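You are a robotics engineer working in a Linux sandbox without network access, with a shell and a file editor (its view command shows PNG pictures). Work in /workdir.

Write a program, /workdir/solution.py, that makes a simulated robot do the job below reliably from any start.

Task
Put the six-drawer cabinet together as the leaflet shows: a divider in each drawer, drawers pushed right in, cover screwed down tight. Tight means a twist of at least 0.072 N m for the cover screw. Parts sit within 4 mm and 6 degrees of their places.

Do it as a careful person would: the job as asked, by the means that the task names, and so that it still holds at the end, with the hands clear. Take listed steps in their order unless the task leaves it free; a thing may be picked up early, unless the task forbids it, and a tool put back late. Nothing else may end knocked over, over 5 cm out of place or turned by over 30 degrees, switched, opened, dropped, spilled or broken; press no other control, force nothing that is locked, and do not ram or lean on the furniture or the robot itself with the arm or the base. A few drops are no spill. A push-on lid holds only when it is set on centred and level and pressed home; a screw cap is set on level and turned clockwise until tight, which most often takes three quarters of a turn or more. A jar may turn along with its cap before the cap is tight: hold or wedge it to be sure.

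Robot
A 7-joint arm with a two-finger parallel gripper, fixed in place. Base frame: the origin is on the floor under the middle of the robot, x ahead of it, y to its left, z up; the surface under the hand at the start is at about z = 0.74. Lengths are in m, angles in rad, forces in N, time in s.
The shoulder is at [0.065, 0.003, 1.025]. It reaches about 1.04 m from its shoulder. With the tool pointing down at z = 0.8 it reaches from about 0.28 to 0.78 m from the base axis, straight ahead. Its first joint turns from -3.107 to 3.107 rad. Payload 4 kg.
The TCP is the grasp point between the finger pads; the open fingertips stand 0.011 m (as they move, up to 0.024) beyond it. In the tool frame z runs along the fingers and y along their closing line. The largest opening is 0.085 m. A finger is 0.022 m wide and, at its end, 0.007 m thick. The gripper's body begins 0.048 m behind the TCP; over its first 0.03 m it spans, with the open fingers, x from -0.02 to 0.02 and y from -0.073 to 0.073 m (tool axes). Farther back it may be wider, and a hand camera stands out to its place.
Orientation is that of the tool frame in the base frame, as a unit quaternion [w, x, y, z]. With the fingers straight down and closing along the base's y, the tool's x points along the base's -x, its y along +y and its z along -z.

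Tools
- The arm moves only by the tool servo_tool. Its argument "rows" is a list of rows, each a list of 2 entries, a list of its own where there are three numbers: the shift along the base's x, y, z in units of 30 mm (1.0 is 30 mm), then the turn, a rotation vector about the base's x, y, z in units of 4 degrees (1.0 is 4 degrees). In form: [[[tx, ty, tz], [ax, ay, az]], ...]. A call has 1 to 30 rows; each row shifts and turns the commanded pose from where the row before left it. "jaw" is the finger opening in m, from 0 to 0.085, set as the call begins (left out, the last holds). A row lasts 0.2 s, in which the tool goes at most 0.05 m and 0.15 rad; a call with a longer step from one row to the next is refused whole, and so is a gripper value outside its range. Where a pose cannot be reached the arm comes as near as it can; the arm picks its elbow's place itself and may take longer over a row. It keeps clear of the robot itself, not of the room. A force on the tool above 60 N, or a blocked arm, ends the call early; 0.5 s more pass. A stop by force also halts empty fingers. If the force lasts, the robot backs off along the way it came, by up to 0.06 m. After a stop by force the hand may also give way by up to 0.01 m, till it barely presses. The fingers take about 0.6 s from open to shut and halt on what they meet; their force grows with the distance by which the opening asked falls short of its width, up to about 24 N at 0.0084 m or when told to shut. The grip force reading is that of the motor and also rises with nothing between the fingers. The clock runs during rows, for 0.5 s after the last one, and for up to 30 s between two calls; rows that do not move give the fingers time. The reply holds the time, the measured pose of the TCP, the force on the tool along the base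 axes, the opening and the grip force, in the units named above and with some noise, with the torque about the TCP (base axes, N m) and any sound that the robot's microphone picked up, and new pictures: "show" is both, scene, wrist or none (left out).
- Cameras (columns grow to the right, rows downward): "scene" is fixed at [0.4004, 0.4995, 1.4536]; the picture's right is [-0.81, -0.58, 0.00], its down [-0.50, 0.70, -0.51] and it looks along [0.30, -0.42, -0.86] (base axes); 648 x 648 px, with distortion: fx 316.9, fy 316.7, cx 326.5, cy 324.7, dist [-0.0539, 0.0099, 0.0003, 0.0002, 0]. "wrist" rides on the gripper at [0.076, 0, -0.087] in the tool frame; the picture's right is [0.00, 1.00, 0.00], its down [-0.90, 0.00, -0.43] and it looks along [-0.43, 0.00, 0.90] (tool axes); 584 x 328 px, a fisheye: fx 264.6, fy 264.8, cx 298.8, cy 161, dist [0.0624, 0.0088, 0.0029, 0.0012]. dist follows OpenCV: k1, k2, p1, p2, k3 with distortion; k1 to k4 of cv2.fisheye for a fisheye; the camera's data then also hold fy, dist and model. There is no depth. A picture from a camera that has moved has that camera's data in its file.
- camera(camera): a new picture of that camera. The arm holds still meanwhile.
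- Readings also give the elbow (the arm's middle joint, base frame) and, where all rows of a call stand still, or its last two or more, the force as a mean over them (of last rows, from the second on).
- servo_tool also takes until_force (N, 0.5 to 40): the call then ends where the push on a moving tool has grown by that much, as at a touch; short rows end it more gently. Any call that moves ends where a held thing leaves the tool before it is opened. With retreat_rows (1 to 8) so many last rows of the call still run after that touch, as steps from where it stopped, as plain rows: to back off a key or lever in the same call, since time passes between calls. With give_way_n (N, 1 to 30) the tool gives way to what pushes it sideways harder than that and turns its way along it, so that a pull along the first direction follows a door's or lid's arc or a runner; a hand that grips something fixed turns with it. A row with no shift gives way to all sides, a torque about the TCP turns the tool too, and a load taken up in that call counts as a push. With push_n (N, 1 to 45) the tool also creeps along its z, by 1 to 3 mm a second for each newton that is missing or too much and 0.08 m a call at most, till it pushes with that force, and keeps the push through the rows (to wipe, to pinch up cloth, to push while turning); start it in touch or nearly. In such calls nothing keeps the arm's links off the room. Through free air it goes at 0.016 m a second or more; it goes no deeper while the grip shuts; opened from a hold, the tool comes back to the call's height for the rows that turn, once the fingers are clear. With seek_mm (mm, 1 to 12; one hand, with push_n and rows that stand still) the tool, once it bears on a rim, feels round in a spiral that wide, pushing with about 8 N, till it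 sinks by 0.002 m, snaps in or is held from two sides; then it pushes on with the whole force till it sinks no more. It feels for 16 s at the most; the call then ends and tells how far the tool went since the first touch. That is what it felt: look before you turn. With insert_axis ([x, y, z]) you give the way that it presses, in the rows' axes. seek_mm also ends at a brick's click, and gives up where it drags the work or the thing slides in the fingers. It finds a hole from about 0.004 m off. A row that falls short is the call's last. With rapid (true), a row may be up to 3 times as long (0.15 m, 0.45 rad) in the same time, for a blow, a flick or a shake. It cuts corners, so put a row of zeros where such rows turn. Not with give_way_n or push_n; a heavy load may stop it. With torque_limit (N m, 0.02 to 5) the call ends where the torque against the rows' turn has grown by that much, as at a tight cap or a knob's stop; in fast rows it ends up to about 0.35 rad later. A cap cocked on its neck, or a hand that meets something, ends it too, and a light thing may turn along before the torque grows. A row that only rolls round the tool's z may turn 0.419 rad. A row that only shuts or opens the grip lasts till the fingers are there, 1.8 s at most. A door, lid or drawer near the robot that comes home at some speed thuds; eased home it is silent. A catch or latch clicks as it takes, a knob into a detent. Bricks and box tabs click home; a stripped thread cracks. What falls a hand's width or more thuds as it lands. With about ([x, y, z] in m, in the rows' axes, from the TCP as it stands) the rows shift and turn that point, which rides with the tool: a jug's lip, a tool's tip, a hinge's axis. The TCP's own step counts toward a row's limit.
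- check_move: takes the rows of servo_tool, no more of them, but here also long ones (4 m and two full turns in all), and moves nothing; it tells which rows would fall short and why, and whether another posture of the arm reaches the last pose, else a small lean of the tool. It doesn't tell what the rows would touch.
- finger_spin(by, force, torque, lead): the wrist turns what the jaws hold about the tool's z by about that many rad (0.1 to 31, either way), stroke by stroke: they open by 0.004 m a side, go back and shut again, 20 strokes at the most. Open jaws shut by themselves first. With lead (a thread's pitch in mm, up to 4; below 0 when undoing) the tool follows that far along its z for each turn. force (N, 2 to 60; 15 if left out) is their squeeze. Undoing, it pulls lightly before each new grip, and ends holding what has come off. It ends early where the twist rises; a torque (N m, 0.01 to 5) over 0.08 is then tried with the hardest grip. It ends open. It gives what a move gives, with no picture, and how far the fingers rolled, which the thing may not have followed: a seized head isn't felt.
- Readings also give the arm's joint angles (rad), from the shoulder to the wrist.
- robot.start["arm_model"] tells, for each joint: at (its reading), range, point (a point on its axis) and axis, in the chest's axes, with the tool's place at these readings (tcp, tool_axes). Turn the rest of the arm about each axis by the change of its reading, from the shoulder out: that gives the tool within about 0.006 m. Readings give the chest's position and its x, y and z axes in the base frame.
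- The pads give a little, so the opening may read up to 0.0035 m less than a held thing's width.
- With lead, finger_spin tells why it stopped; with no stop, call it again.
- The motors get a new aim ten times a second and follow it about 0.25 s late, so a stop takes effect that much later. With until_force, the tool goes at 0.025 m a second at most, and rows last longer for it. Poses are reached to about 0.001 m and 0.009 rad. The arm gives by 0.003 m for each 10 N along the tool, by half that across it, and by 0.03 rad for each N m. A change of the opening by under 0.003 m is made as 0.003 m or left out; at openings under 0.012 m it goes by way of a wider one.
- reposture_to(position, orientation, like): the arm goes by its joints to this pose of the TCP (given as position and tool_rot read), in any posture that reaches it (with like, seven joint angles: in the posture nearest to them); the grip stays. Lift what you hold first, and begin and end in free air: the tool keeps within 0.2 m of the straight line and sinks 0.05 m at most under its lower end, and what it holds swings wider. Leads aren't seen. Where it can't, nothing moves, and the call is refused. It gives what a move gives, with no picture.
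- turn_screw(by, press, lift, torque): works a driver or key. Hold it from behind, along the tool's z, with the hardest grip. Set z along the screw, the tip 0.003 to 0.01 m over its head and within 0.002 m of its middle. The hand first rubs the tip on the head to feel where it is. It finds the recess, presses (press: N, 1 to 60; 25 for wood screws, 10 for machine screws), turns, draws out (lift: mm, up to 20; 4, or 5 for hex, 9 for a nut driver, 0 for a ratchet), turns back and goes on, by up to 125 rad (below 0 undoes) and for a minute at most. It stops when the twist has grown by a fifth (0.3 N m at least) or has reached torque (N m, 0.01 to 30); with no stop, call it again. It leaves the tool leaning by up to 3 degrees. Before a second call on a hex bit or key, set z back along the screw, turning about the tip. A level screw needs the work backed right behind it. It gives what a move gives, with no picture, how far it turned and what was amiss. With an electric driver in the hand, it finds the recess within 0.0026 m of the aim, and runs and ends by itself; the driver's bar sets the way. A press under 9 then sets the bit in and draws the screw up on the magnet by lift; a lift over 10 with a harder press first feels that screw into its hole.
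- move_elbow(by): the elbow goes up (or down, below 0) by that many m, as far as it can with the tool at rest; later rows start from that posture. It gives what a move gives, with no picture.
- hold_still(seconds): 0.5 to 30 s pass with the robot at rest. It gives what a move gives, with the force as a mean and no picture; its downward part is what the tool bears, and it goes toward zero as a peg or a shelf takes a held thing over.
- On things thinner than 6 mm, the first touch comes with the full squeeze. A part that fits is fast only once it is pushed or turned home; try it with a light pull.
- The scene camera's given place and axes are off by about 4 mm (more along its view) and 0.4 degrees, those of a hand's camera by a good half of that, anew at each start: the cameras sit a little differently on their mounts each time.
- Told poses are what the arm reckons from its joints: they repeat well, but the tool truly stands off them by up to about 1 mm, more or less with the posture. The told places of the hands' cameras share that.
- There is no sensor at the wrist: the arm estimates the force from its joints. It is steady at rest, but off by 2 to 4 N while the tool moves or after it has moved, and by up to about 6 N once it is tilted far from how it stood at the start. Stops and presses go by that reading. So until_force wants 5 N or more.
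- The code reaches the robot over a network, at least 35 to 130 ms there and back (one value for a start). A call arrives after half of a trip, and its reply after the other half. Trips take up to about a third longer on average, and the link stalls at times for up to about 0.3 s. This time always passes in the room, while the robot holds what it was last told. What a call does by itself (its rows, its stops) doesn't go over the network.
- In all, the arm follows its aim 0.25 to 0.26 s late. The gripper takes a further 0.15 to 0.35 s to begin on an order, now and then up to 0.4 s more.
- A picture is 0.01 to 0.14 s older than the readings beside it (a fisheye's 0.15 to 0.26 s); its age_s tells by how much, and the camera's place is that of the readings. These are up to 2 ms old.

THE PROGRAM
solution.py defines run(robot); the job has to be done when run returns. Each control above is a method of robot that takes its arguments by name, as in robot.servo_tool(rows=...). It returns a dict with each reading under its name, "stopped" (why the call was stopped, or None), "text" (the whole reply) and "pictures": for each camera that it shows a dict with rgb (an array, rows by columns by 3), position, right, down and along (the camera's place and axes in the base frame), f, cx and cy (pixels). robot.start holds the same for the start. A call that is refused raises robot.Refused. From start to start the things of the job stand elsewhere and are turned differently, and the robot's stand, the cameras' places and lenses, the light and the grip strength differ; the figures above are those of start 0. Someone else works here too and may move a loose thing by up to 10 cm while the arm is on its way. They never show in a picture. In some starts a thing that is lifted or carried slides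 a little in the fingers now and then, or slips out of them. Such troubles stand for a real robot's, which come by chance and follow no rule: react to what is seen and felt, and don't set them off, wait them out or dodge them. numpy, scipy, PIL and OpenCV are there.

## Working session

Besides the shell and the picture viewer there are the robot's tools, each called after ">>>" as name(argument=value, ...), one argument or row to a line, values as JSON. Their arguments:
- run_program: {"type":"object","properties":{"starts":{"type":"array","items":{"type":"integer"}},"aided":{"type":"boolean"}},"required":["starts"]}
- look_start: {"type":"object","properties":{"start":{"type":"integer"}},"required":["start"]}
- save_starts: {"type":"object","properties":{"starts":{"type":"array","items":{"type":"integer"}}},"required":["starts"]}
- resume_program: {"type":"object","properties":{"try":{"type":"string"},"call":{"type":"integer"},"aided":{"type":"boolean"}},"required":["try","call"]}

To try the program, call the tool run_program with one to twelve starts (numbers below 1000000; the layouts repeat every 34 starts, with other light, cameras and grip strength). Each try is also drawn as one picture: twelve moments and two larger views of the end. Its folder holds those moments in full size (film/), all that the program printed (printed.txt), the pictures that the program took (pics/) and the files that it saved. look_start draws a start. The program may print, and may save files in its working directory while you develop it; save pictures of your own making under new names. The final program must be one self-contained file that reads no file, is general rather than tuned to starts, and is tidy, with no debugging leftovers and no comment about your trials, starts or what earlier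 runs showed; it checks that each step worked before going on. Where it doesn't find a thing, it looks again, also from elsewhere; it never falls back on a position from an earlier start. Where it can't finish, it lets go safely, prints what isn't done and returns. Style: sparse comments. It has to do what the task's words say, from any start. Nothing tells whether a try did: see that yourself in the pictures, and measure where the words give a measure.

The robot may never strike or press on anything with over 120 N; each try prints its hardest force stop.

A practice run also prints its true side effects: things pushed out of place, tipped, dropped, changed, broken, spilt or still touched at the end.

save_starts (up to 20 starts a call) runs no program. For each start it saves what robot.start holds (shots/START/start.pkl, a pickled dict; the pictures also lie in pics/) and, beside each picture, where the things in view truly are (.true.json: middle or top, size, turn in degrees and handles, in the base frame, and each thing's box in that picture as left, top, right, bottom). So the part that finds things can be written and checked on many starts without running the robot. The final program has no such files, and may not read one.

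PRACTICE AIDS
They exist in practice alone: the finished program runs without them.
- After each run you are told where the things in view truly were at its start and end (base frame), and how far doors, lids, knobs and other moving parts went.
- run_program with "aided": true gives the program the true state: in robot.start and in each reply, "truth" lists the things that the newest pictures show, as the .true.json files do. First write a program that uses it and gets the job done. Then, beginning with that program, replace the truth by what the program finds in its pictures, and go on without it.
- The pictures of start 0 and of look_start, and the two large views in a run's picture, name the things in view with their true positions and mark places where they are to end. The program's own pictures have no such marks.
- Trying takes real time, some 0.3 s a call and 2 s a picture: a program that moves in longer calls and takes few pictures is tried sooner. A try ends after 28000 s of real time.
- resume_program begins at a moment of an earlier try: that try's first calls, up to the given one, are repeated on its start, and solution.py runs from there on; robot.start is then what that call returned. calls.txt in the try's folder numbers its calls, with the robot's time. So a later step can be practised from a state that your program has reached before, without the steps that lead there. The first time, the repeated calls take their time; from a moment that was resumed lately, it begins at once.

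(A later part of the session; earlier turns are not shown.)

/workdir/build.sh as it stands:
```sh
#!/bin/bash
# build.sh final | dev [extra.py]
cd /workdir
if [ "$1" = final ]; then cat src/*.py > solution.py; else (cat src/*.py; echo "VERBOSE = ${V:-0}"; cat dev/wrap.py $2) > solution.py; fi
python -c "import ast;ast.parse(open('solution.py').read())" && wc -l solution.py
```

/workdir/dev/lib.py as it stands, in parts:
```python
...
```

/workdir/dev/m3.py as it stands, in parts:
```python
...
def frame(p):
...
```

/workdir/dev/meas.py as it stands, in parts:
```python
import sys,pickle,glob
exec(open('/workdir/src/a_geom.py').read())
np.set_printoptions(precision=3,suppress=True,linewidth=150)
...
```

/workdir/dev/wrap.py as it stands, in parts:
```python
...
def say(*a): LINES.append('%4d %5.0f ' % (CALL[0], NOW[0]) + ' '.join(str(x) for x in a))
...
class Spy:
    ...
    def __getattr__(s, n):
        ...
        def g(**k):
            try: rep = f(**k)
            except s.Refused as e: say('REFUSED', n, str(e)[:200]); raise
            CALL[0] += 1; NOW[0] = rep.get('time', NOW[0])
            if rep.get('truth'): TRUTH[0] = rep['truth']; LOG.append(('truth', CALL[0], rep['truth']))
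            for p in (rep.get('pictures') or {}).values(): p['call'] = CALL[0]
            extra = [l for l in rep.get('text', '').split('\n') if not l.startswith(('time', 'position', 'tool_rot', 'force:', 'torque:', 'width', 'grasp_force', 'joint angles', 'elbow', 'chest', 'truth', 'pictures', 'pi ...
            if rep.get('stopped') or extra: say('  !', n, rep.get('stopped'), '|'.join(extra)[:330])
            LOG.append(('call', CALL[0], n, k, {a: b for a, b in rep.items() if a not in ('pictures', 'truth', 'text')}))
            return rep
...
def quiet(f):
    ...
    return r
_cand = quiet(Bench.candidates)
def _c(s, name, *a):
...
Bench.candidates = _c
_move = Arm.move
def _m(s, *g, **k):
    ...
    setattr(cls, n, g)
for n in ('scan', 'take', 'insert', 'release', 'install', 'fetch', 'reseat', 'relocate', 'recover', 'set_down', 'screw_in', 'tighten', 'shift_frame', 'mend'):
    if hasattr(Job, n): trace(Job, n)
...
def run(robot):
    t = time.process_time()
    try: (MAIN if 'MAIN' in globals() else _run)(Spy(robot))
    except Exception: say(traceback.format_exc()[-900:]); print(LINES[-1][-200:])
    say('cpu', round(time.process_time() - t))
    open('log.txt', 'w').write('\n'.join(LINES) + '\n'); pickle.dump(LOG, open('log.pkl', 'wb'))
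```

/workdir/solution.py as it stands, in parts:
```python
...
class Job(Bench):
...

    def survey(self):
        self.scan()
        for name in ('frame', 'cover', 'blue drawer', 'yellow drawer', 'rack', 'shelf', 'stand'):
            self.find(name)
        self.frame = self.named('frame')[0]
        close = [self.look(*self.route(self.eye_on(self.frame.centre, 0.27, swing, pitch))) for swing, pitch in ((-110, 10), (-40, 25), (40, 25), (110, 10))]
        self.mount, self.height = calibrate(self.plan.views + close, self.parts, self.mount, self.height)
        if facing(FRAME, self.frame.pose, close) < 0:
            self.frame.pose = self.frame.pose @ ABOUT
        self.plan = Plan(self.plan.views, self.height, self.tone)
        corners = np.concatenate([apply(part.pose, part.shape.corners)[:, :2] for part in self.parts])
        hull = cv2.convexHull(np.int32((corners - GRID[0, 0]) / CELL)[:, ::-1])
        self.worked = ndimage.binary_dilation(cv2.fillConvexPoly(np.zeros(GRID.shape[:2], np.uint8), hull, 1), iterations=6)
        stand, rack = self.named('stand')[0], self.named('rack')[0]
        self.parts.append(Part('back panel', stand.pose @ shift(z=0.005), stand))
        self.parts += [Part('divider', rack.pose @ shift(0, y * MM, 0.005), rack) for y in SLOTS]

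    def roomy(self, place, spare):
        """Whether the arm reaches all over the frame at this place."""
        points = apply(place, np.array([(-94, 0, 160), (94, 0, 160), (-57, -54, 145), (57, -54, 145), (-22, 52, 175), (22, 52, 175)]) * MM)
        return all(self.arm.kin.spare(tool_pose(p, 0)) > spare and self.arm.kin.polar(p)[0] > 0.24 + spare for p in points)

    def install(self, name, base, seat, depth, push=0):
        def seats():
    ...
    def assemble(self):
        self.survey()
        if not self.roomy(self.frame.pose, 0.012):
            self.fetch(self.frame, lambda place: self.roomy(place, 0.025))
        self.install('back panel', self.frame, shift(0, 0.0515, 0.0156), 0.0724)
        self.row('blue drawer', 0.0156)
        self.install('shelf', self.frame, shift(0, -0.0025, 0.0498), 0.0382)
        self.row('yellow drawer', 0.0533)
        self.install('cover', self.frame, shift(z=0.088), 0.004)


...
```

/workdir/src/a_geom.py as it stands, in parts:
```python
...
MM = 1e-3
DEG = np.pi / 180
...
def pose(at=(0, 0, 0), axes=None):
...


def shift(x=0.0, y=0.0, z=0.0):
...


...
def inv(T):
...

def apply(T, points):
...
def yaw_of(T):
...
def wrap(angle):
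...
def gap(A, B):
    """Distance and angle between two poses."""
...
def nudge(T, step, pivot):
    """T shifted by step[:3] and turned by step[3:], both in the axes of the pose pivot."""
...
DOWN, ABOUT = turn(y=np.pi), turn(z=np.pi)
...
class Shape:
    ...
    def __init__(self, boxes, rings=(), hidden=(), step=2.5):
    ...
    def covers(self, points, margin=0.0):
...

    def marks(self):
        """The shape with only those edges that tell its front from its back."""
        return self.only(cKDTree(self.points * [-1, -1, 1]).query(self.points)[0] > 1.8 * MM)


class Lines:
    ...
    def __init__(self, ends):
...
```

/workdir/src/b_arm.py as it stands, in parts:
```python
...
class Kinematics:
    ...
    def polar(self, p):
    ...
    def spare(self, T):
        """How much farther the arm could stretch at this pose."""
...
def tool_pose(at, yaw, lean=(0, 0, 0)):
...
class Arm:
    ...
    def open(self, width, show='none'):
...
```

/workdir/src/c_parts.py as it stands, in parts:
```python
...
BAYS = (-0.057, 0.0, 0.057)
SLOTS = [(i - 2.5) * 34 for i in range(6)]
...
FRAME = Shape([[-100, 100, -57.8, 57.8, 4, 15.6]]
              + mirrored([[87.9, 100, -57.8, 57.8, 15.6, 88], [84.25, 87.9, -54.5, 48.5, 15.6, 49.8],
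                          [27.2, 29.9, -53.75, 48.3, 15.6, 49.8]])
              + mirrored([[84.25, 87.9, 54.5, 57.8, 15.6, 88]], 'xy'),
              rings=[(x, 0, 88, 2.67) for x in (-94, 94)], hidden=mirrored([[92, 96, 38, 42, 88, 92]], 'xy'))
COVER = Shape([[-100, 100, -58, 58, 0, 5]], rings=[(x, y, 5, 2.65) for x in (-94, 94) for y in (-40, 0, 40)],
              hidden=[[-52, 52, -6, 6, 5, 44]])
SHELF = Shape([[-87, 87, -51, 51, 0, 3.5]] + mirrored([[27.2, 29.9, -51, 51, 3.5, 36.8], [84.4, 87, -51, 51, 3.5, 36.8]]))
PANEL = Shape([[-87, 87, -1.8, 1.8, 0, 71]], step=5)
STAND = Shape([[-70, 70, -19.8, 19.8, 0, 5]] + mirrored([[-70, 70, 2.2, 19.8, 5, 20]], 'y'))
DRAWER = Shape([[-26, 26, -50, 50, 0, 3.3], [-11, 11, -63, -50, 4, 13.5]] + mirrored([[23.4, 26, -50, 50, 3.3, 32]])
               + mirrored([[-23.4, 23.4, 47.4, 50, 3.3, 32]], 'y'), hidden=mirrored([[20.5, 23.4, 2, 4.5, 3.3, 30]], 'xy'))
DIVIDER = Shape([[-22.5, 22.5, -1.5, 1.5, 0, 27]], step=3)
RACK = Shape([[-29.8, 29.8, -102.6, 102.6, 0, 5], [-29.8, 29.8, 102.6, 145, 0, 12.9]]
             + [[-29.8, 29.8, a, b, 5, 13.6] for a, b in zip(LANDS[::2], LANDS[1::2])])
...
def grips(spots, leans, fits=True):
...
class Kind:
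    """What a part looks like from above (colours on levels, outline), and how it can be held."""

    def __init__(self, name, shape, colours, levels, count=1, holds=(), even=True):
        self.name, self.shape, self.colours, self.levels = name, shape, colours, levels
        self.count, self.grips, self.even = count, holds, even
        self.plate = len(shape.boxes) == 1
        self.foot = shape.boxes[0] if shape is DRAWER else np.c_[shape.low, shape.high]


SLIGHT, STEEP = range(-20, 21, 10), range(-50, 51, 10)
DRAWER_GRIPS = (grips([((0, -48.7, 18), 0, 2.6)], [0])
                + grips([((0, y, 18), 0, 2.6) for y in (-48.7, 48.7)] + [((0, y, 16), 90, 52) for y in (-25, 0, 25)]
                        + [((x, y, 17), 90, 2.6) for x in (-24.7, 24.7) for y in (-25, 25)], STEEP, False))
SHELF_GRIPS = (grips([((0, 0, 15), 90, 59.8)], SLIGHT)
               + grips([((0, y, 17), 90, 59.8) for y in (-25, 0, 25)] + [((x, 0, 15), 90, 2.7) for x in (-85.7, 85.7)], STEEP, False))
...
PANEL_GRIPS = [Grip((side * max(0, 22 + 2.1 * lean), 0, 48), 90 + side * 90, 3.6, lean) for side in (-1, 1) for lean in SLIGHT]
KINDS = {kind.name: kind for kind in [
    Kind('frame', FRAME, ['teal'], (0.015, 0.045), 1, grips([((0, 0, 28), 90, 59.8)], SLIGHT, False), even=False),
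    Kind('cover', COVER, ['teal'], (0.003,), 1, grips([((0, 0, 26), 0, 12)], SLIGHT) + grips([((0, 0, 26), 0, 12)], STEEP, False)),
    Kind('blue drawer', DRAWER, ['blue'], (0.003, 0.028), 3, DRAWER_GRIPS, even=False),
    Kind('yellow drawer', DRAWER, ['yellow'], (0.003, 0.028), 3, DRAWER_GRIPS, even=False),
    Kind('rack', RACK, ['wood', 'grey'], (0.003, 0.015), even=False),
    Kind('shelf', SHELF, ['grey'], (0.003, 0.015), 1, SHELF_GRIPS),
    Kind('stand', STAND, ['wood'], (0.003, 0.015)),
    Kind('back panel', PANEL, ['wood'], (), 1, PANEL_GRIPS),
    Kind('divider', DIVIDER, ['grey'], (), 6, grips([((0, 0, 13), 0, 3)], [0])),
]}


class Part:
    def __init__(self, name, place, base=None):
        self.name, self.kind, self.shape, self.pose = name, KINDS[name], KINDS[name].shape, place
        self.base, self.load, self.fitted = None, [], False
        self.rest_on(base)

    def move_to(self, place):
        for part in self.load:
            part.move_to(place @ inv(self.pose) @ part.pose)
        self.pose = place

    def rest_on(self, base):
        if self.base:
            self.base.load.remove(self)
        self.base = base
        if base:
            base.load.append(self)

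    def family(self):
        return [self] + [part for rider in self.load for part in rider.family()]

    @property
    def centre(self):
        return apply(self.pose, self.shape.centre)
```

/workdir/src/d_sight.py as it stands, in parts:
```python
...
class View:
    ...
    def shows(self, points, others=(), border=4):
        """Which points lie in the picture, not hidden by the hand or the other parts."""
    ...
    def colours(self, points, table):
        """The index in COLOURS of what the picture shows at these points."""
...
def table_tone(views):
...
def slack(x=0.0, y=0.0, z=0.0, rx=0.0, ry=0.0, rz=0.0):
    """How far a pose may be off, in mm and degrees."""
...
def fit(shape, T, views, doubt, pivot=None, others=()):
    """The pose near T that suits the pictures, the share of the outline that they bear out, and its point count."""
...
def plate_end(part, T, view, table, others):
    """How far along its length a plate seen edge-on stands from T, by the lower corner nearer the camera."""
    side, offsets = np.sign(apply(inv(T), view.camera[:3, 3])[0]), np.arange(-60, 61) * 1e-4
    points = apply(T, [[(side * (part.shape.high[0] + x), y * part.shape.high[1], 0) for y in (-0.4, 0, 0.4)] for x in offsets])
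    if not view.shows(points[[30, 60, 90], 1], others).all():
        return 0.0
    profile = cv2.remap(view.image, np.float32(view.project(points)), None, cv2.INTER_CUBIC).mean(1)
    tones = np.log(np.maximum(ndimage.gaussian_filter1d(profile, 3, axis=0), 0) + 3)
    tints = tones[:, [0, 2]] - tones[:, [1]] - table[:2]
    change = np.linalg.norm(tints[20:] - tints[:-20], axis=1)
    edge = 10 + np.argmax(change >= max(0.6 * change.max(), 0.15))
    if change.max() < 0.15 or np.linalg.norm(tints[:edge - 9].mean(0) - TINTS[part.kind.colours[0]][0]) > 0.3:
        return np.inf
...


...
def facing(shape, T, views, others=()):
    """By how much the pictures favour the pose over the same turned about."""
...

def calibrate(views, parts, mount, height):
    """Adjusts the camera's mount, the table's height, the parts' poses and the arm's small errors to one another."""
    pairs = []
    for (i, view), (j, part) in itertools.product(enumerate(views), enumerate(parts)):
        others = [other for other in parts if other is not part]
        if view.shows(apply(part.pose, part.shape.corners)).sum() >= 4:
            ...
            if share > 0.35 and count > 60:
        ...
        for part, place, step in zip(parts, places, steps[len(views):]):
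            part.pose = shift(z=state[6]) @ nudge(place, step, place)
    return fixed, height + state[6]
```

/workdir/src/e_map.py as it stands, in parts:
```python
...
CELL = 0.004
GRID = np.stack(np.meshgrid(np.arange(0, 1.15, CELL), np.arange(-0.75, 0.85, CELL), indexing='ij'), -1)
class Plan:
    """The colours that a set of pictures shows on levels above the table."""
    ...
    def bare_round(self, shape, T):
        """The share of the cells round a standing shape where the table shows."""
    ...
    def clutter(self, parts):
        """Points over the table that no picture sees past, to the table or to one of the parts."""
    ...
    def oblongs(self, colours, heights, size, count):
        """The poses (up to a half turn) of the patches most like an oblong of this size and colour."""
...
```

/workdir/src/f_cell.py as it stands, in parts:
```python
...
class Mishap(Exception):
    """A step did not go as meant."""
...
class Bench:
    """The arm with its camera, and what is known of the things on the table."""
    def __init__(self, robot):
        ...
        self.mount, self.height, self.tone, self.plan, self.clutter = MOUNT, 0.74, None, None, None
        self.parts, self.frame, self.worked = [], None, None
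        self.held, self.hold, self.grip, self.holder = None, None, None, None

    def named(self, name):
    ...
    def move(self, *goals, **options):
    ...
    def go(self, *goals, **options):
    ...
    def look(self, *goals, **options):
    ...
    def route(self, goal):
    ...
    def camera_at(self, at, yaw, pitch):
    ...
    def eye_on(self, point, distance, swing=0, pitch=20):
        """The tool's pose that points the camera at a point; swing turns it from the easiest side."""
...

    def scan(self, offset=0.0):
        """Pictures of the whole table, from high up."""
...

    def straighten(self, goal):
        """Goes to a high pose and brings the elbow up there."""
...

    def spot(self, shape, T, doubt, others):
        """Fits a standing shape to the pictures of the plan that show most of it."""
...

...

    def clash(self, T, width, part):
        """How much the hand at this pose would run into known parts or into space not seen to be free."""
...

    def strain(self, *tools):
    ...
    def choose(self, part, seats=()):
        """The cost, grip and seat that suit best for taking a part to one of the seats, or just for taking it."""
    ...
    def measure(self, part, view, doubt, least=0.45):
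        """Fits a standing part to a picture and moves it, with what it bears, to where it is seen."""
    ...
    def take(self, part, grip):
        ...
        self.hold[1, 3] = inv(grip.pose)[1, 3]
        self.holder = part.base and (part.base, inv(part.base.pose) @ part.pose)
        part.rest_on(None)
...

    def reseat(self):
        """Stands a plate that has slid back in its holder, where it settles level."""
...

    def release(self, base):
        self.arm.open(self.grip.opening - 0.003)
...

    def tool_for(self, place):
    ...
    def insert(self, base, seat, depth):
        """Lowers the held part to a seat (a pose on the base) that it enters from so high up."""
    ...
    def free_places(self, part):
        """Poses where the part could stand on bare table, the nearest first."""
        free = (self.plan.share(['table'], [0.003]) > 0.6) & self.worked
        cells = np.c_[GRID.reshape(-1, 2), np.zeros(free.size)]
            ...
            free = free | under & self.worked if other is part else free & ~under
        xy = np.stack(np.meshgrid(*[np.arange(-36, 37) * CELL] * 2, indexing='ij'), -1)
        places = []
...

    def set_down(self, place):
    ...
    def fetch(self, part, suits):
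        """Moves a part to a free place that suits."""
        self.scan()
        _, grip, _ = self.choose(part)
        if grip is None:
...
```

```bash
cd /workdir; python - <<'E'
p='src/a_geom.py'; s=open(p).read()
s=s.replace('''    def marks(self):''','''    def bearing(self, shape, T):
        """The shape together with another that stands square on it."""
        both, T = copy.copy(self), pose(T[:3, 3], np.round(T[:3, :3]))
        boxes = np.sort(apply(T, shape.boxes.transpose(0, 2, 1)).transpose(0, 2, 1), axis=2)
        both.boxes, both.points = np.concatenate([self.boxes, boxes]), np.concatenate([self.points, apply(T, shape.points)])
        both.tangents = np.concatenate([self.tangents, shape.tangents @ T[:3, :3].T])
        return both

    def marks(self):''')
open(p,'w').write(s)
p='src/c_parts.py'; s=open(p).read()
s=s.replace("def __init__(self, name, place, base=None):","def __init__(self, name, place=np.eye(4), base=None):")
s=s.replace('''    @property
    def centre''','''    def whole(self):
        shape = self.shape
        for part in self.family()[1:]:
            shape = shape.bearing(part.shape, inv(self.pose) @ part.pose)
        return shape

    @property
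    def centre''')
s=s.replace("def __init__(self, name, shape, colours, levels, count=1, holds=(), even=True):","def __init__(self, name, shape, colour, levels, holds=(), even=True):")
s=s.replace("self.name, self.shape, self.colours, self.levels = name, shape, colours, levels\n        self.count, self.grips, self.even = count, holds, even","self.name, self.shape, self.colour, self.levels = name, shape, colour, levels\n        self.grips, self.even = holds, even")
a=s.index('KINDS = {'); b=s.index('class Part')
s=s[:a]+'''KINDS = {kind.name: kind for kind in [
    Kind('frame', FRAME, 'teal', (0.015, 0.045), grips([((0, 0, 28), 90, 59.8)], SLIGHT, False), even=False),
    Kind('cover', COVER, 'teal', (0.003,), grips([((0, 0, 26), 0, 12)], SLIGHT) + grips([((0, 0, 26), 0, 12)], STEEP, False)),
    Kind('blue drawer', DRAWER, 'blue', (0.003, 0.028), DRAWER_GRIPS, even=False),
    Kind('yellow drawer', DRAWER, 'yellow', (0.003, 0.028), DRAWER_GRIPS, even=False),
    Kind('rack', RACK, 'wood', (0.003, 0.015), even=False),
    Kind('shelf', SHELF, 'grey', (0.003, 0.015), SHELF_GRIPS),
    Kind('stand', STAND, 'wood', (0.003, 0.015)),
    Kind('back panel', PANEL, 'wood', (), PANEL_GRIPS),
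    Kind('divider', DIVIDER, 'grey', (), grips([((0, 0, 13), 0, 3)], [0])),
]}


'''+s[b:]
open(p,'w').write(s)

p='src/d_sight.py'; s=open(p).read()
s=s.replace("TINTS[part.kind.colours[0]][0]","TINTS[part.kind.colour][0]")
s=s.replace('''def calibrate(views, parts, mount, height):
    """Adjusts the camera's mount, the table's height, the parts' poses and the arm's small errors to one another."""
    pairs = []
    for (i, view), (j, part) in itertools.product(enumerate(views), enumerate(parts)):
        others = [other for other in parts if other is not part]''','''def calibrate(views, known, mount, height):
    """Adjusts the camera's mount, the table's height, the parts' poses and the arm's small errors to one another."""
    pairs, parts = [], [part for part in known if not part.base]
    for (i, view), (j, part) in itertools.product(enumerate(views), enumerate(parts)):
        others = [other for other in known if other is not part]''')
s=s.replace("part.pose = shift(z=state[6]) @ nudge(place, step, place)","part.move_to(shift(z=state[6]) @ nudge(place, step, place))")
open(p,'w').write(s)

p='src/f_cell.py'; s=open(p).read()
a=s.index('    def scan'); b=s.index('    def straighten')
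s=s[:a]+'''    def scan(self):
        """Pictures of the whole table from high up, each time from other places."""
        views, offset = [], next(self.offsets)
        for bearing, radius, pitch in [(-35, 0.54, 30), (-10, 0.58, 35), (15, 0.58, 35), (38, 0.6, 37), (60, 0.54, 28),
                                       (65, 0.38, 16), (35, 0.48, 22), (20, 0.36, 15), (0, 0.48, 22), (-25, 0.38, 16)]:
            bearing = (bearing + offset) * DEG
            at = np.r_[self.arm.kin.shoulder[:2] + radius * np.array([np.cos(bearing), np.sin(bearing)]), self.height + 0.4]
            goal = self.camera_at(at, np.pi + bearing, pitch)
            if not views:
                self.straighten(goal)
            views.append(self.look(goal, jaw=0.085))
        if self.tone is None:
            self.tone = table_tone(views)
        self.plan = Plan(views, self.height, self.tone)

'''+s[b:]
a=s.index('    def spot'); b=s.index('    def clash')
s=s[:a]+'''    def spot(self, shape, T, doubt):
        """Fits a standing shape to the pictures of the plan that show most of it; gives its pose and a score."""
        corners = apply(T, shape.corners)
        views = sorted(self.plan.views, key=lambda view: (-view.shows(corners, self.parts).sum(), gap(view.camera, T)[0]))
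        T, share, _ = fit(shape, T, views[:4], doubt, others=self.parts)
        return T, share * min(1, 0.3 + self.plan.bare_round(shape, T))

    def find(self, part):
        """Looks in the plan for a part, with what it bears: first where it was, then wherever its colours show."""
        kind, shape = part.kind, part.whole()
        size, middle = kind.foot[:2, 1] - kind.foot[:2, 0], kind.foot[:2].mean(1)
        T, score = self.spot(shape, part.pose, slack(5, 5, 0, rz=3)) if part.pose[2, 3] else (None, 0)
        if score < 0.42:
            for place in self.plan.oblongs({rider.kind.colour for rider in part.family()}, kind.levels, size, 6):
                if any(other.shape.covers(apply(inv(other.pose), place[None, :3, 3]))[0] for other in self.parts):
                    continue
                for along, half in itertools.product((0, -0.022, 0.022), [np.eye(4)] + [ABOUT] * (kind.shape is RACK)):
                    if score < 0.52 or half is ABOUT and not along:
                        guess = place @ half @ shift(*np.eye(2)[size.argmax()] * along - middle)
                        T, score = max((T, score), self.spot(shape, guess, slack(14, 14, 0, rz=8)), key=lambda r: r[1])
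                if score > 0.52:
                    break
            if score > 0.3 and not kind.even and kind.shape is not RACK and facing(shape, T, self.plan.views, self.parts) < 0:
                T = T @ ABOUT
        if score > 0.33:
            part.move_to(T)
            self.parts += part.family()
        return score

'''+s[b:]
s=s.replace('''        self.parts, self.frame, self.worked = [], None, None
        self.held, self.hold, self.grip, self.holder = None, None, None, None
''','''        self.offsets = itertools.cycle((0, 9, -9))
        self.frame, rack, stand = Part('frame'), Part('rack'), Part('stand')
        self.kit = [self.frame, Part('cover')] + [Part(colour + ' drawer') for colour in ('blue', 'yellow') for _ in BAYS]
        self.kit += [rack, stand, Part('shelf'), Part('back panel', shift(z=0.005), stand)]
        self.kit += [Part('divider', shift(0, y * MM, 0.005), rack) for y in SLOTS]
        self.parts, self.worked = [], None
        self.held, self.hold, self.grip, self.origin = None, None, None, None
''')
s=s.replace("self.holder = part.base and (part.base, inv(part.base.pose) @ part.pose)","self.origin = part.base, inv(part.base.pose) @ part.pose if part.base else part.pose")
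a=s.index('    def reseat'); b=s.index('    def release')
s=s[:a]+'''    def put_back(self):
        """Returns the held part to where it was taken from; a plate settles level in its holder."""
        part, (holder, seat) = self.held, self.origin
        if not holder:
            return self.set_down(seat)
        self.measure(holder, self.look(*self.route(self.tool_for(holder.pose @ shift(z=0.06) @ seat))), slack(5, 5, 0.5, rz=3))
        self.measure(holder, self.look(self.tool_for(holder.pose @ shift(z=0.032) @ seat)), slack(2, 2, 0.5, rz=1))
        self.move(self.tool_for(holder.pose @ shift(z=-0.002) @ seat), pace=0.003, until_force=10)
        self.release(holder)
        part.move_to(holder.pose @ seat)
        self.go(shift(z=0.055) @ self.arm.aim, pace=0.015)

'''+s[b:]
s=s.replace('''        self.scan()
        _, grip, _ = self.choose(part)''','''        self.survey()
        _, grip, _ = self.choose(part)''')
s=s.replace('''    def clash(self''','''    def survey(self):
        """Locates all parts anew, and calibrates the camera on them whenever the frame has a new place."""
        self.scan()
        before, self.parts = self.frame.pose, []
        standing = [part for part in self.kit if not part.base and part.kind.levels]
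        for part in standing:
            self.find(part)
        if self.frame in self.parts and gap(before, self.frame.pose)[0] > 0.01:
            close = [self.look(*self.route(self.eye_on(self.frame.centre, 0.27, swing, pitch)))
                     for swing, pitch in ((-110, 10), (-40, 25), (40, 25), (110, 10))]
            self.mount, self.height = calibrate(self.plan.views + close, self.parts, self.mount, self.height)
            if facing(self.frame.whole(), self.frame.pose, close) < 0:
                self.frame.move_to(self.frame.pose @ ABOUT)
            self.plan = Plan(self.plan.views, self.height, self.tone)
            for part in standing:
                if part not in self.parts:
                    self.find(part)
        self.clutter = self.plan.clutter(self.parts)
        for part in self.parts:
            corners = (apply(part.pose, part.shape.corners)[:, :2] - GRID[0, 0]) / CELL
            self.worked = cv2.convexHull(np.concatenate([self.worked, np.int32(corners[:, None, ::-1])]))

    def clash(self''')
s=s.replace("self.parts, self.worked = [], None","self.parts, self.worked = [], np.zeros((0, 1, 2), np.int32)")
a=s.index('        free = (self.plan.share'); b=s.index("        xy = np.stack(np.meshgrid(*[np.arange(-36")
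s=s[:a]+'''        worked = ndimage.binary_dilation(cv2.fillConvexPoly(np.zeros(GRID.shape[:2], np.uint8), self.worked, 1), iterations=6)
        free, cells = self.plan.share(['table'], [0.003]) > 0.5, np.c_[GRID.reshape(-1, 2), np.zeros(worked.size)]
        free |= part.shape.covers(apply(inv(part.pose), cells), 0.012).reshape(free.shape)
        for other in self.parts:
            if other is not part:
                free &= ~other.shape.covers(apply(inv(other.pose), cells), 0.004).reshape(free.shape)
        free &= worked
'''+s[b:]
open(p,'w').write(s)
E
cat > src/g_job.py <<'E'


# ---------------------------------------------------------------- the job

class Job(Bench):
    def persist(self, step, *args):
        """Tries a step until it works, putting things right after each mishap."""
        trouble = None
        for _ in range(8):
            try:
                if trouble:
                    self.recover(trouble)
                return step(*args)
            except (Mishap, self.robot.Refused) as mishap:
                trouble = mishap
        raise trouble

    def recover(self, trouble):
        if self.held and self.arm.width > self.grip.width / 2:
            self.put_back()
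        self.held = None
        if not isinstance(trouble, Slid):
            self.survey()

    def roomy(self, place, spare):
        """Whether the arm reaches all over the frame at this place."""
        points = apply(place, np.array([(-94, 0, 160), (94, 0, 160), (-57, -54, 145), (57, -54, 145), (-22, 52, 175), (22, 52, 175)]) * MM)
        return all(self.arm.kin.spare(tool_pose(p, 0)) > spare and self.arm.kin.polar(p)[0] > 0.24 + spare for p in points)

    def install(self, name, base, seat, depth, push=0):
        def seats():
            return [base.pose @ seat] + [base.pose @ seat @ ABOUT] * KINDS[name].even

        loose = [part for part in self.named(name) if not part.fitted]
        if not loose or base not in self.parts:
            raise Mishap('no %s is to be seen' % (base.name if loose else name))
        if not self.frame.load and not self.roomy(self.frame.pose, 0.012):
            self.fetch(self.frame, lambda place: self.roomy(place, 0.025))
        cost, grip, place, part = min(((*self.choose(part, seats()), part) for part in loose),
                                      key=lambda option: (option[0], self.arm.kin.polar(option[3].centre)[0]))
        if cost > 3:
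            self.fetch(part, lambda place: min(self.strain(place @ grip.pose) for grip in part.kind.grips if grip.fits and not grip.lean) < 0.1)
            cost, grip, place = self.choose(part, seats())
        seat = inv(base.pose) @ place
        self.take(part, grip)
        self.insert(base, seat, depth)
        if push:
            self.move(self.tool_for(base.pose @ shift(y=push, z=0.0005) @ seat), pace=0.002, rest=1, until_force=6)
        self.release(base)
        part.fitted = True
        view = self.look(shift(z=0.05) @ self.arm.aim, pace=0.015)
        self.measure(base, view, slack(2, 2, 0.5, rz=1.5))
        part.pose = base.pose @ shift(y=push) @ seat
        self.measure(part, view, slack(2, 3, 1, rz=1.5), 0.3)
        return part

    def row(self, name, floor):
        drawers = [self.persist(self.install, name, self.frame, shift(x, -0.0045, floor), 0.034, 0.0042) for x in BAYS]
        for drawer in drawers:
            self.persist(self.install, 'divider', drawer, shift(z=0.0033), 0.0287)

    def assemble(self):
        self.survey()
        self.persist(self.install, 'back panel', self.frame, shift(0, 0.0515, 0.0156), 0.0724)
        self.row('blue drawer', 0.0156)
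        self.persist(self.install, 'shelf', self.frame, shift(0, -0.0025, 0.0498), 0.0382)
        self.row('yellow drawer', 0.0533)
        self.persist(self.install, 'cover', self.frame, shift(z=0.088), 0.004)


def run(robot):
    Job(robot).assemble()
E
python - <<'E'
p='/workdir/dev/wrap.py'; s=open(p).read()
a=s.index('_cand = quiet'); b=s.index('_move = Arm.move')
s=s[:a]+'''_find = quiet(Bench.find)
def _c(s, part, *a):
    r = _find(s, part, *a); T = part.pose; FOUND.append('%s %.2f(%.0f,%.0f,%.0f)' % (part.name[:5], r, T[0, 3] * 1e3, T[1, 3] * 1e3, yaw_of(T) / DEG)); return r
Bench.find = _c; FOUND = []
_sv = Bench.survey
def _s(s, *a):
    try: return _sv(s, *a)
    finally: say('found', ' '.join(FOUND)); FOUND.clear()
Bench.survey = _s
'''+s[b:]
s=s.replace("'reseat'","'put_back'").replace("say(traceback.format_exc()[-900:]); print(LINES[-1][-200:])","say(traceback.format_exc()[-700:]); print(LINES[-1][-110:])")
s=s.replace("'|'.join(extra)[:330])","'|'.join(extra)[:330])").replace("say('  !', n, rep.get('stopped'),","say('  !', n, (rep.get('stopped') or '')[:110],")
open(p,'w').write(s)
E
cat > dev/s.sh <<'E'
#!/bin/bash
# short summary of runs
for d in "$@"; do for r in /workdir/runs/$d; do echo "== $(basename $r)"; grep -E "${G:-MISHAP|  !|REFUSED|Error|Mishap:|fetch|cpu}" $r/log.txt | grep -vE 'MISHAP in (install|fetch)' | cut -c1-${W:-130} | head -${N:-14}; done; done
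E
chmod +x dev/s.sh; V=1 ./build.sh dev
```

```text
1185 solution.py
```

>>> run_program(
  starts=[0,2],
  aided=true,
)

```text
start 0: the program ran to its end; ended at 1204 s after 477 calls; force stops 0; side effects: none; picture: runs/010_start0/film.png
truly, at the start (base frame, m): cabinet frame middle [0.574, 0.001, 0.786], turned -119.0 degrees; cabinet back panel middle [0.552, -0.225, 0.78], turned -92.0 degrees; cabinet shelf middle [0.641, -0.222, 0.758], turned -89.0 degrees; blue plastic drawer middle [0.432, 0.274, 0.756], turned -82.0 degrees; white divider middle [0.461, 0.172, 0.758], turned -86.0 degrees; blue plastic drawer middle [0.498, 0.492, 0.756], turned 124.0 degrees; white divider middle [0.494, 0.175, 0.758], turned -86.0 degrees; blue plastic drawer middle [0.632, 0.348, 0.756], turned -98.0 degrees; white divider middle [0.528, 0.177, 0.758], turned -86.0 degrees; yellow plastic drawer middle [0.456, 0.377, 0.756], turned -81.0 degrees; white divider middle [0.562, 0.179, 0.758], turned -86.0 degrees; yellow plastic drawer middle [0.602, 0.269, 0.756], turned -88.0 degrees; white divider middle [0.596, 0.182, 0.758], turned -86.0 degrees; yellow plastic drawer middle [0.668, 0.521, 0.756], turned 130.0 degrees; white divider middle [0.63, 0.184, 0.758], turned -86.0 degrees; cabinet cover middle [0.439, -0.235, 0.762], turned -90.0 degrees
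truly, at the end (base frame, m): cabinet frame middle [0.574, 0.001, 0.786], turned -119.0 degrees; cabinet back panel middle [0.619, -0.024, 0.791], turned 61.0 degrees; cabinet shelf middle [0.572, 0.002, 0.808], turned 61.0 degrees; blue plastic drawer middle [0.595, 0.053, 0.772], turned -119.0 degrees; blue plastic drawer middle [0.541, -0.046, 0.772], turned -119.0 degrees; blue plastic drawer middle [0.568, 0.005, 0.772], turned -119.0 degrees; yellow plastic drawer middle [0.568, 0.005, 0.81], turned -119.0 degrees; white divider middle [0.561, 0.192, 0.759], turned -86.0 degrees; yellow plastic drawer middle [0.595, 0.054, 0.81], turned -118.0 degrees; white divider middle [0.596, 0.182, 0.758], turned -86.0 degrees; yellow plastic drawer middle [0.541, -0.045, 0.81], turned -119.0 degrees; white divider middle [0.63, 0.184, 0.758], turned -86.0 degrees; cabinet cover middle [0.439, -0.235, 0.762], turned -90.0 degrees; cover screw middle [0.753, 0.197, 0.743], turned -177.0 degrees; cover screw middle [0.673, 0.169, 0.754], turned -86.0 degrees; slotted divider block middle [0.566, 0.18, 0.747], turned -86.0 degrees
    raise Mishap('the %s is not where it was' % part.name)
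<run_path>.Mishap: the divider is not where it was

start 2: the program ran to its end; ended at 1021 s after 391 calls; force stops 0; side effects: none; picture: runs/010_start2/film.png
truly, at the start (base frame, m): cabinet frame middle [0.597, 0.009, 0.786], turned -152.0 degrees; cabinet back panel middle [0.536, -0.246, 0.78], turned -91.0 degrees; cabinet shelf middle [0.646, -0.247, 0.758], turned -85.0 degrees; blue plastic drawer middle [0.438, 0.269, 0.756], turned 105.0 degrees; white divider middle [0.425, 0.173, 0.758], turned -88.0 degrees; blue plastic drawer middle [0.441, 0.497, 0.756], turned 170.0 degrees; white divider middle [0.459, 0.175, 0.758], turned -88.0 degrees; blue plastic drawer middle [0.704, 0.366, 0.756], turned -91.0 degrees; white divider middle [0.493, 0.176, 0.758], turned -88.0 degrees; yellow plastic drawer middle [0.487, 0.358, 0.756], turned -82.0 degrees; white divider middle [0.527, 0.178, 0.758], turned -88.0 degrees; yellow plastic drawer middle [0.697, 0.28, 0.756], turned -92.0 degrees; white divider middle [0.561, 0.179, 0.758], turned -88.0 degrees; yellow plastic drawer middle [0.617, 0.483, 0.756], turned -70.0 degrees; white divider middle [0.595, 0.18, 0.758], turned -88.0 degrees; cabinet cover middle [0.432, -0.259, 0.762], turned -86.0 degrees
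truly, at the end (base frame, m): cabinet frame middle [0.597, 0.009, 0.786], turned -152.0 degrees; cabinet back panel middle [0.622, -0.037, 0.791], turned -152.0 degrees; cabinet shelf middle [0.596, 0.011, 0.808], turned 28.0 degrees; blue plastic drawer middle [0.643, 0.043, 0.772], turned -152.0 degrees; white divider middle [0.412, 0.175, 0.759], turned -89.0 degrees; blue plastic drawer middle [0.543, -0.011, 0.772], turned -152.0 degrees; yellow plastic drawer middle [0.643, 0.042, 0.81], turned -152.0 degrees; yellow plastic drawer middle [0.594, 0.015, 0.81], turned -152.0 degrees; white divider middle [0.567, 0.175, 0.755], turned -89.0 degrees; yellow plastic drawer middle [0.543, -0.012, 0.81], turned -152.0 degrees; white divider middle [0.579, 0.179, 0.77], turned -89.0 degrees; cabinet cover middle [0.432, -0.259, 0.762], turned -86.0 degrees; cover screw middle [0.703, 0.193, 0.744], turned -63.0 degrees; cover screw middle [0.625, 0.161, 0.754], turned -89.0 degrees; slotted divider block middle [0.519, 0.177, 0.747], turned -89.0 degrees; slotted panel block middle [0.535, -0.246, 0.75], turned -92.0 degrees
    raise Mishap('the %s is not where it was' % part.name)
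<run_path>.Mishap: the divider is not where it was
```

```bash
cd /workdir; G='MISHAP|  !|fetch|cpu|=>|put_back' N=60 W=140 dev/s.sh 010_start0 010_start2 | grep -v 'not where it was' ; grep found runs/010_start0/log.txt | head -3 | cut -c1-420
```

```text
== 010_start0
  43   136   =>  back panel (0.7 51.5 16.1 | 0.0 0.0 0.0)
  58   167   =>  blue drawer (-56.3 -0.2 16.4 | 0.0 -0.0 0.2)
  68   196   ! servo_tool stopped in row 4: the force on the tool changed by as much as was asked; the commanded pose now lies on the ro sto
  79   211   =>  blue drawer (-0.5 0.3 15.4 | 0.0 0.0 -0.0)
  94   247   =>  blue drawer (56.8 0.2 15.7 | 0.0 0.0 -0.5)
 109   280   =>  divider (-0.4 0.3 3.1 | 0.0 -0.0 -180.0)
 124   314   =>  divider (0.4 -0.5 3.1 | -0.0 0.0 0.0)
 135   337   ! servo_tool stopped in row 6: the force on the tool changed by as much as was asked; the commanded pose now lies on the ro sto
 138   341   =>  divider (-0.0 0.3 3.1 | 0.0 0.0 -0.1)
 149   373   ! servo_tool stopped in row 4: the force on the tool changed by as much as was asked; the commanded pose now lies on the ro sto
 159   388   =>  shelf (-0.3 -1.9 49.8 | 0.0 0.0 0.1)
 174   418   =>  yellow drawer (-56.4 -0.9 52.9 | 0.0 -0.0 0.5)
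 184   444   ! servo_tool stopped in row 4: the force on the tool changed by as much as was asked; the commanded pose now lies on the ro sto
 189   450   ! servo_tool stopped in row 4: the force on the tool changed by as much as was asked; the commanded pose now lies on the ro sto
 200   466   =>  yellow drawer (0.2 0.3 52.2 | 0.0 0.0 0.1)
 200   466 fetch yellow drawer 
 231   549   ! servo_tool stopped in row 4: the force on the tool changed by as much as was asked; the commanded pose now lies on the ro sto
 234   553 put_back
 261   627   ! servo_tool stopped in row 4: the force on the tool changed by as much as was asked; the commanded pose now lies on the ro sto
 266   633   ! servo_tool stopped in row 5: the force on the tool changed by as much as was asked; the commanded pose now lies on the ro sto
 271   639   ! servo_tool stopped in row 5: the force on the tool changed by as much as was asked; the commanded pose now lies on the ro sto
 276   645   ! servo_tool stopped in row 4: the force on the tool changed by as much as was asked; the commanded pose now lies on the ro sto
 281   652   ! servo_tool stopped in row 5: the force on the tool changed by as much as was asked; the commanded pose now lies on the ro sto
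 286   658   ! servo_tool stopped in row 4: the force on the tool changed by as much as was asked; the commanded pose now lies on the ro sto
 297   674   =>  yellow drawer (58.5 -3.5 53.2 | 0.0 0.0 -0.6)
 304   694 put_back
 308   708   ! servo_tool stopped in row 12: the force on the tool changed by as much as was asked; the commanded pose now lies on the r sto
 328   764 put_back
 353   838 put_back
 377   910 put_back
 401   982 put_back
 426  1057 put_back
 430  1072   ! servo_tool stopped in row 11: the force on the tool changed by as much as was asked; the commanded pose now lies on the r sto
 443  1102 fetch divider 
 466  1169 fetch divider 
  File "solution.py", line 1019, in fetch
 477  1204 cpu 88
== 010_start2
  30    90   =>  back panel (0.3 50.9 15.3 | 0.0 -0.0 180.0)
  46   129   =>  blue drawer (-57.1 -1.1 15.1 | 0.0 -0.0 0.5)
  61   160   =>  blue drawer (-0.0 -0.1 14.8 | 0.0 0.0 -0.0)
  61   160 fetch blue drawer 
  97   246   =>  blue drawer (58.1 -0.3 14.8 | -0.0 0.0 -0.0)
 112   281   =>  divider (0.6 -0.2 3.2 | -0.0 0.0 -179.8)
 127   317   =>  divider (0.3 -0.0 3.2 | 0.0 0.0 -0.1)
 141   346   =>  divider (0.3 -0.0 3.0 | 0.0 0.0 -0.3)
 150   369   ! servo_tool stopped in row 5: the force on the tool changed by as much as was asked; the commanded pose now lies on the ro sto
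 160   384   =>  shelf (0.6 -2.8 49.7 | -0.0 0.0 0.0)
 175   415   =>  yellow drawer (-55.8 -0.5 52.8 | 0.0 0.0 -0.3)
 190   444   =>  yellow drawer (0.9 -0.6 52.7 | 0.0 0.0 -0.1)
 196   458   ! servo_tool stopped in row 7: the held thing left the tool; the commanded pose is now the measured one heard: thud|stopped in 
 196   458   MISHAP in insert the arm was stopped: stopped in row 7: the held thing left the tool; the commanded pose is now the measured on
 223   523   =>  yellow drawer (58.4 0.3 52.0 | -0.0 -0.0 -0.0)
 237   560 put_back
 261   634 put_back
 265   650   ! servo_tool stopped in row 12: the force on the tool changed by as much as was asked; the commanded pose now lies on the r sto
 285   709 put_back
 289   725   ! servo_tool stopped in row 12: the force on the tool changed by as much as was asked; the commanded pose now lies on the r sto
 310   784   MISHAP in insert the divider has slid in the fingers
 310   784 put_back
 323   823 put_back
 327   838   ! servo_tool stopped in row 12: the force on the tool changed by as much as was asked; the commanded pose now lies on the r sto
 344   882   MISHAP in take the divider is not in the hand
 362   938 put_back
 366   953   ! servo_tool stopped in row 7: the force on the tool changed by as much as was asked; the commanded pose now lies on the ro sto
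 380   986 fetch divider 
  File "solution.py", line 1019, in fetch
 391  1021 cpu 68
  15    56 found frame 0.62(575,4,-118) cover 0.81(442,-234,90) blue  0.61(439,279,-82) blue  0.62(492,492,124) blue  0.55(639,350,-98) yello 0.64(461,382,-81) yello 0.63(609,273,-87) yello 0.66(663,522,130) rack 0.75(546,182,-86) stand 0.51(555,-222,88) shelf 0.64(645,-219,91)
  28    98 found frame 0.67(575,2,-119) cover 0.83(441,-234,90) blue  0.61(440,277,-83) blue  0.64(493,491,124) blue  0.68(639,349,-98) yello 0.68(463,380,-81) yello 0.73(609,271,-88) yello 0.64(663,519,130) rack 0.74(546,180,-86) stand 0.57(554,-223,88) shelf 0.63(643,-221,91)
 211   493 found frame 0.67(575,2,-119) cover 0.87(441,-234,90) yello 0.65(663,520,130) rack 0.77(545,180,-86) stand 0.76(553,-223,88)
```

```bash
cd /workdir; awk '($1>=15 && $1<=19) || ($1>=62 && $1<=70) || ($1>=226 && $1<=234) || ($1>=290 && $1<=305)' runs/010_start0/log.txt | grep -v found | cut -c1-120
```

```text
  15    56    mv err (-0.3 0.2 0.1 | 0.1 0.0 -0.0) z197.1 F [0.3, -0.3, 0.9] w85.1 q-1.0 1.5
  15    56 calibrate (2.3 -0.1 0.7 | -0.1 -0.1 0.2) 0.7405
  15    56    facing FRAME 0.43
  15    56 install back panel frame  
  15    56 take back panel lean0 w4
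  17    72    mv err (0.1 0.4 0.3 | 0.2 -0.0 -0.0) z132.9 F [1.1, 0.2, 1.0] w18.2 q0.0 -1.1
  17    72    fit 49 STAND (-0.0 0.4 -0.1 | 0.0 0.0 -0.1) 0.42/219
  17    72   MISHAP in take the stand is not where it was
  17    72   MISHAP in install the stand is not where it was
  17    72 recover 
  17    72 scan
  18    76    mv err (-0.1 0.1 0.2 | -0.0 -0.1 0.0) z287.7 F [0.4, -0.9, 0.0] w18.2 q-0.3 -0.1
  19    78    mv err (-0.0 0.1 0.3 | 0.1 -0.1 0.1) z287.8 F [0.4, -0.9, 0.0] w85.1 q-0.3 -0.1
  62   181    mv err (0.5 -0.8 -0.6 | 0.1 0.1 0.3) z41.9 F [0.3, 1.1, 1.5] w17.9 q-0.3 0.7
  63   182    HELD 190 DRAWER (-0.3 0.0 -0.1 | -0.1 0.2 -0.2) 0.72/269
  64   184    mv err (0.4 -0.6 0.6 | 0.1 0.1 0.3) z78.1 F [0.2, 0.2, 0.4] w2.9 q-0.3 0.7
  64   184 insert frame  
  65   189    mv err (-0.0 -0.6 0.0 | -0.0 -0.0 0.3) z145.8 F [0.1, 0.7, 0.9] w2.9 q-0.3 0.9
  65   189    HELD 196 DRAWER (-0.1 -0.0 0.1 | 0.2 0.4 -0.1) 0.64/270
  65   189    fit 197 FRAME (0.2 -0.2 -0.0 | -0.0 -0.0 0.1) 0.80/377
  66   193    mv err (0.5 -0.6 -0.7 | 0.1 -0.2 0.2) z96.3 F [0.2, -0.9, 0.6] w2.9 q-0.3 0.8
  66   193    HELD 201 DRAWER (0.1 0.1 -0.2 | 0.1 -0.1 -0.0) 0.65/271
  66   193    fit 202 FRAME (0.1 0.1 0.1 | -0.0 -0.0 0.0) 0.73/361
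  67   194    mv err (0.8 -0.3 -1.3 | 0.1 -0.1 0.2) z92.7 F [0.5, -0.4, 0.9] w2.9 q-0.3 0.8
  68   196   ! servo_tool stopped in row 4: the force on the tool changed by as much as was asked; the commanded pose no
  68   196    mv err (1.0 -0.1 5.7 | 0.1 -0.1 0.2) z91.7 F [0.4, 0.0, 1.6] w2.9 q-0.3 0.8
  69   197    HELD 210 DRAWER (-0.0 -0.1 0.0 | -0.2 -0.1 -0.1) 0.58/270
  70   198    mv err (-0.2 -0.3 0.5 | 0.0 -0.0 -0.2) z97.5 F [0.8, -0.2, 0.3] w2.9 q-0.3 0.8
 226   536    HELD 693 DRAWER (-0.5 -0.1 -0.6 | -0.2 0.1 -0.3) 0.74/270
 227   538    mv err (-0.4 -0.3 0.5 | -0.1 0.1 0.3) z77.7 F [0.7, 0.8, -0.6] w2.9 q0.4 -1.5
 227   538 insert frame  
 228   544    mv err (-0.3 -0.7 -0.3 | 0.1 -0.2 -0.0) z145.4 F [0.5, 0.8, 0.4] w2.9 q-0.0 1.1
 228   544    HELD 699 DRAWER (-0.0 0.1 -0.1 | 0.1 0.2 -0.0) 0.68/271
 228   544    fit 700 FRAME (1.2 1.0 0.0 | -0.0 0.0 -0.1) 0.90/31
 229   546    mv err (-0.3 -0.4 0.2 | 0.3 -0.2 0.1) z134.6 F [-0.2, -0.1, 1.5] w2.9 q-0.0 1.1
 229   546    HELD 704 DRAWER (-0.0 -0.2 -0.1 | -0.0 -0.0 -0.1) 0.68/269
 229   546    fit 705 FRAME (0.3 1.6 -0.0 | -0.0 0.0 0.2) 0.95/39
 230   548    mv err (-0.9 -0.5 -0.2 | 0.3 -0.1 0.0) z131.4 F [0.2, 0.2, 1.3] w2.9 q-0.0 1.1
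 231   549   ! servo_tool stopped in row 4: the force on the tool changed by as much as was asked; the commanded pose no
 231   549    mv err (-0.2 -0.4 4.6 | -0.1 0.1 0.0) z128.2 F [0.2, 0.2, 1.6] w2.9 q0.0 1.1
 232   550    HELD 713 DRAWER (-0.0 0.1 -0.1 | -0.2 -0.3 -0.0) 0.70/269
 233   552    mv err (-0.4 -0.2 -0.1 | 0.0 0.0 0.0) z134.4 F [-0.6, -0.2, 0.5] w2.9 q0.0 1.1
 234   553    mv err (-0.2 -0.3 0.2 | -0.1 -0.4 0.1) z134.7 F [-0.8, -0.3, 0.5] w2.9 q0.0 1.1
 234   553    HELD 719 DRAWER (0.0 -0.1 0.0 | 0.1 0.2 0.0) 0.73/267
 234   553    fit 720 FRAME (-0.4 -1.3 0.0 | 0.0 -0.0 -0.2) 0.21/144
 234   553   MISHAP in insert the frame is not where it was
 234   553   MISHAP in install the frame is not where it was
 234   553 recover 
 234   553 put_back
 234   553 set_down 
 290   663    mv err (-0.6 -0.3 0.0 | -0.0 -0.3 0.1) z132.9 F [0.8, -0.8, 0.2] w2.9 q-0.0 1.1
 291   664    mv err (-0.1 -0.3 -0.6 | -0.0 -0.3 0.1) z124.3 F [0.7, -0.7, 0.7] w2.9 q-0.0 1.1
 292   665    HELD 892 DRAWER (0.1 -0.0 -0.2 | 0.3 -0.1 -0.0) 0.60/268
 293   668    mv err (-1.1 -2.0 -0.0 | -0.1 -0.0 0.1) z97.1 F [0.3, -3.5, 1.2] w2.9 q-0.0 1.1
 294   669    HELD 898 DRAWER (0.0 0.5 -0.0 | -0.2 -0.0 0.3) 0.78/194
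 295   670    mv err (-2.7 -1.1 -0.4 | -0.3 0.1 0.3) z96.7 F [-3.6, -2.3, 2.3] w3.2 q-0.0 1.1
 295   670 release frame
 297   674    mv err (-0.4 -0.6 -0.6 | -0.2 -0.2 0.3) z146.5 F [0.1, -0.1, 0.2] w14.7 q-0.1 1.1
 297   674    fit 906 FRAME (-0.2 0.4 0.2 | 0.0 -0.0 0.6) 0.50/168
 297   674    fit 907 DRAWER (1.5 -3.2 -0.1 | 0.0 0.0 -0.6) 0.78/274
 297   674   =>  yellow drawer (58.5 -3.5 53.2 | 0.0 0.0 -0.6)
 297   674 install divider yellow drawer  
 297   674 take divider lean0 w3
 298   678    mv err (-0.8 -0.1 -0.5 | -0.0 0.2 0.2) z98.0 F [0.5, 1.6, 0.1] w17.9 q-0.2 1.2
 298   678    fit 911 RACK (1.1 0.5 -0.0 | 0.0 -0.0 -0.0) 0.82/639
 298   678    fit 912 DIVIDER (0.2 0.0 -0.0 | 0.0 -0.0 -0.3) 0.85/66
 299   679    mv err (-0.8 -0.2 -0.5 | -0.0 0.2 -0.0) z73.0 F [0.9, 0.2, 1.4] w17.9 q-0.2 1.2
 300   681    mv err (-0.2 -0.5 -0.7 | -0.0 0.2 -0.0) z42.8 F [0.8, 0.8, 2.3] w17.9 q-0.2 1.2
 301   682    fit 920 DIVIDER (0.0 0.0 0.0 | 0.0 -0.0 0.1) 0.71/42
 302   684    mv err (-0.7 -0.5 0.0 | -0.0 0.2 -0.0) z78.5 F [0.1, 0.9, 0.1] w2.9 q-0.2 1.2
 302   684 insert yellow drawer  
 304   694    mv err (-0.4 -0.7 -0.8 | 0.1 -0.0 0.1) z141.4 F [0.9, 0.8, 1.3] w2.9 q0.6 -1.8
 304   694    fit 928 DIVIDER (0.0 0.3 0.0 | 0.0 -0.0 0.1) 0.80/39
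 304   694    end 1.4
 304   694    fit 929 DRAWER (4.5 -2.7 -0.0 | 0.0 -0.0 -0.9) 0.17/190
 304   694   MISHAP in insert the yellow drawer is not where it was
 304   694   MISHAP in install the yellow drawer is not where it was
 304   694 recover 
 304   694 put_back
```

```bash
cd /workdir; python dev/fv.py 010_start0 1.35 2 full 700 720 906+907 929 197 202
```

```text
(no output)
```

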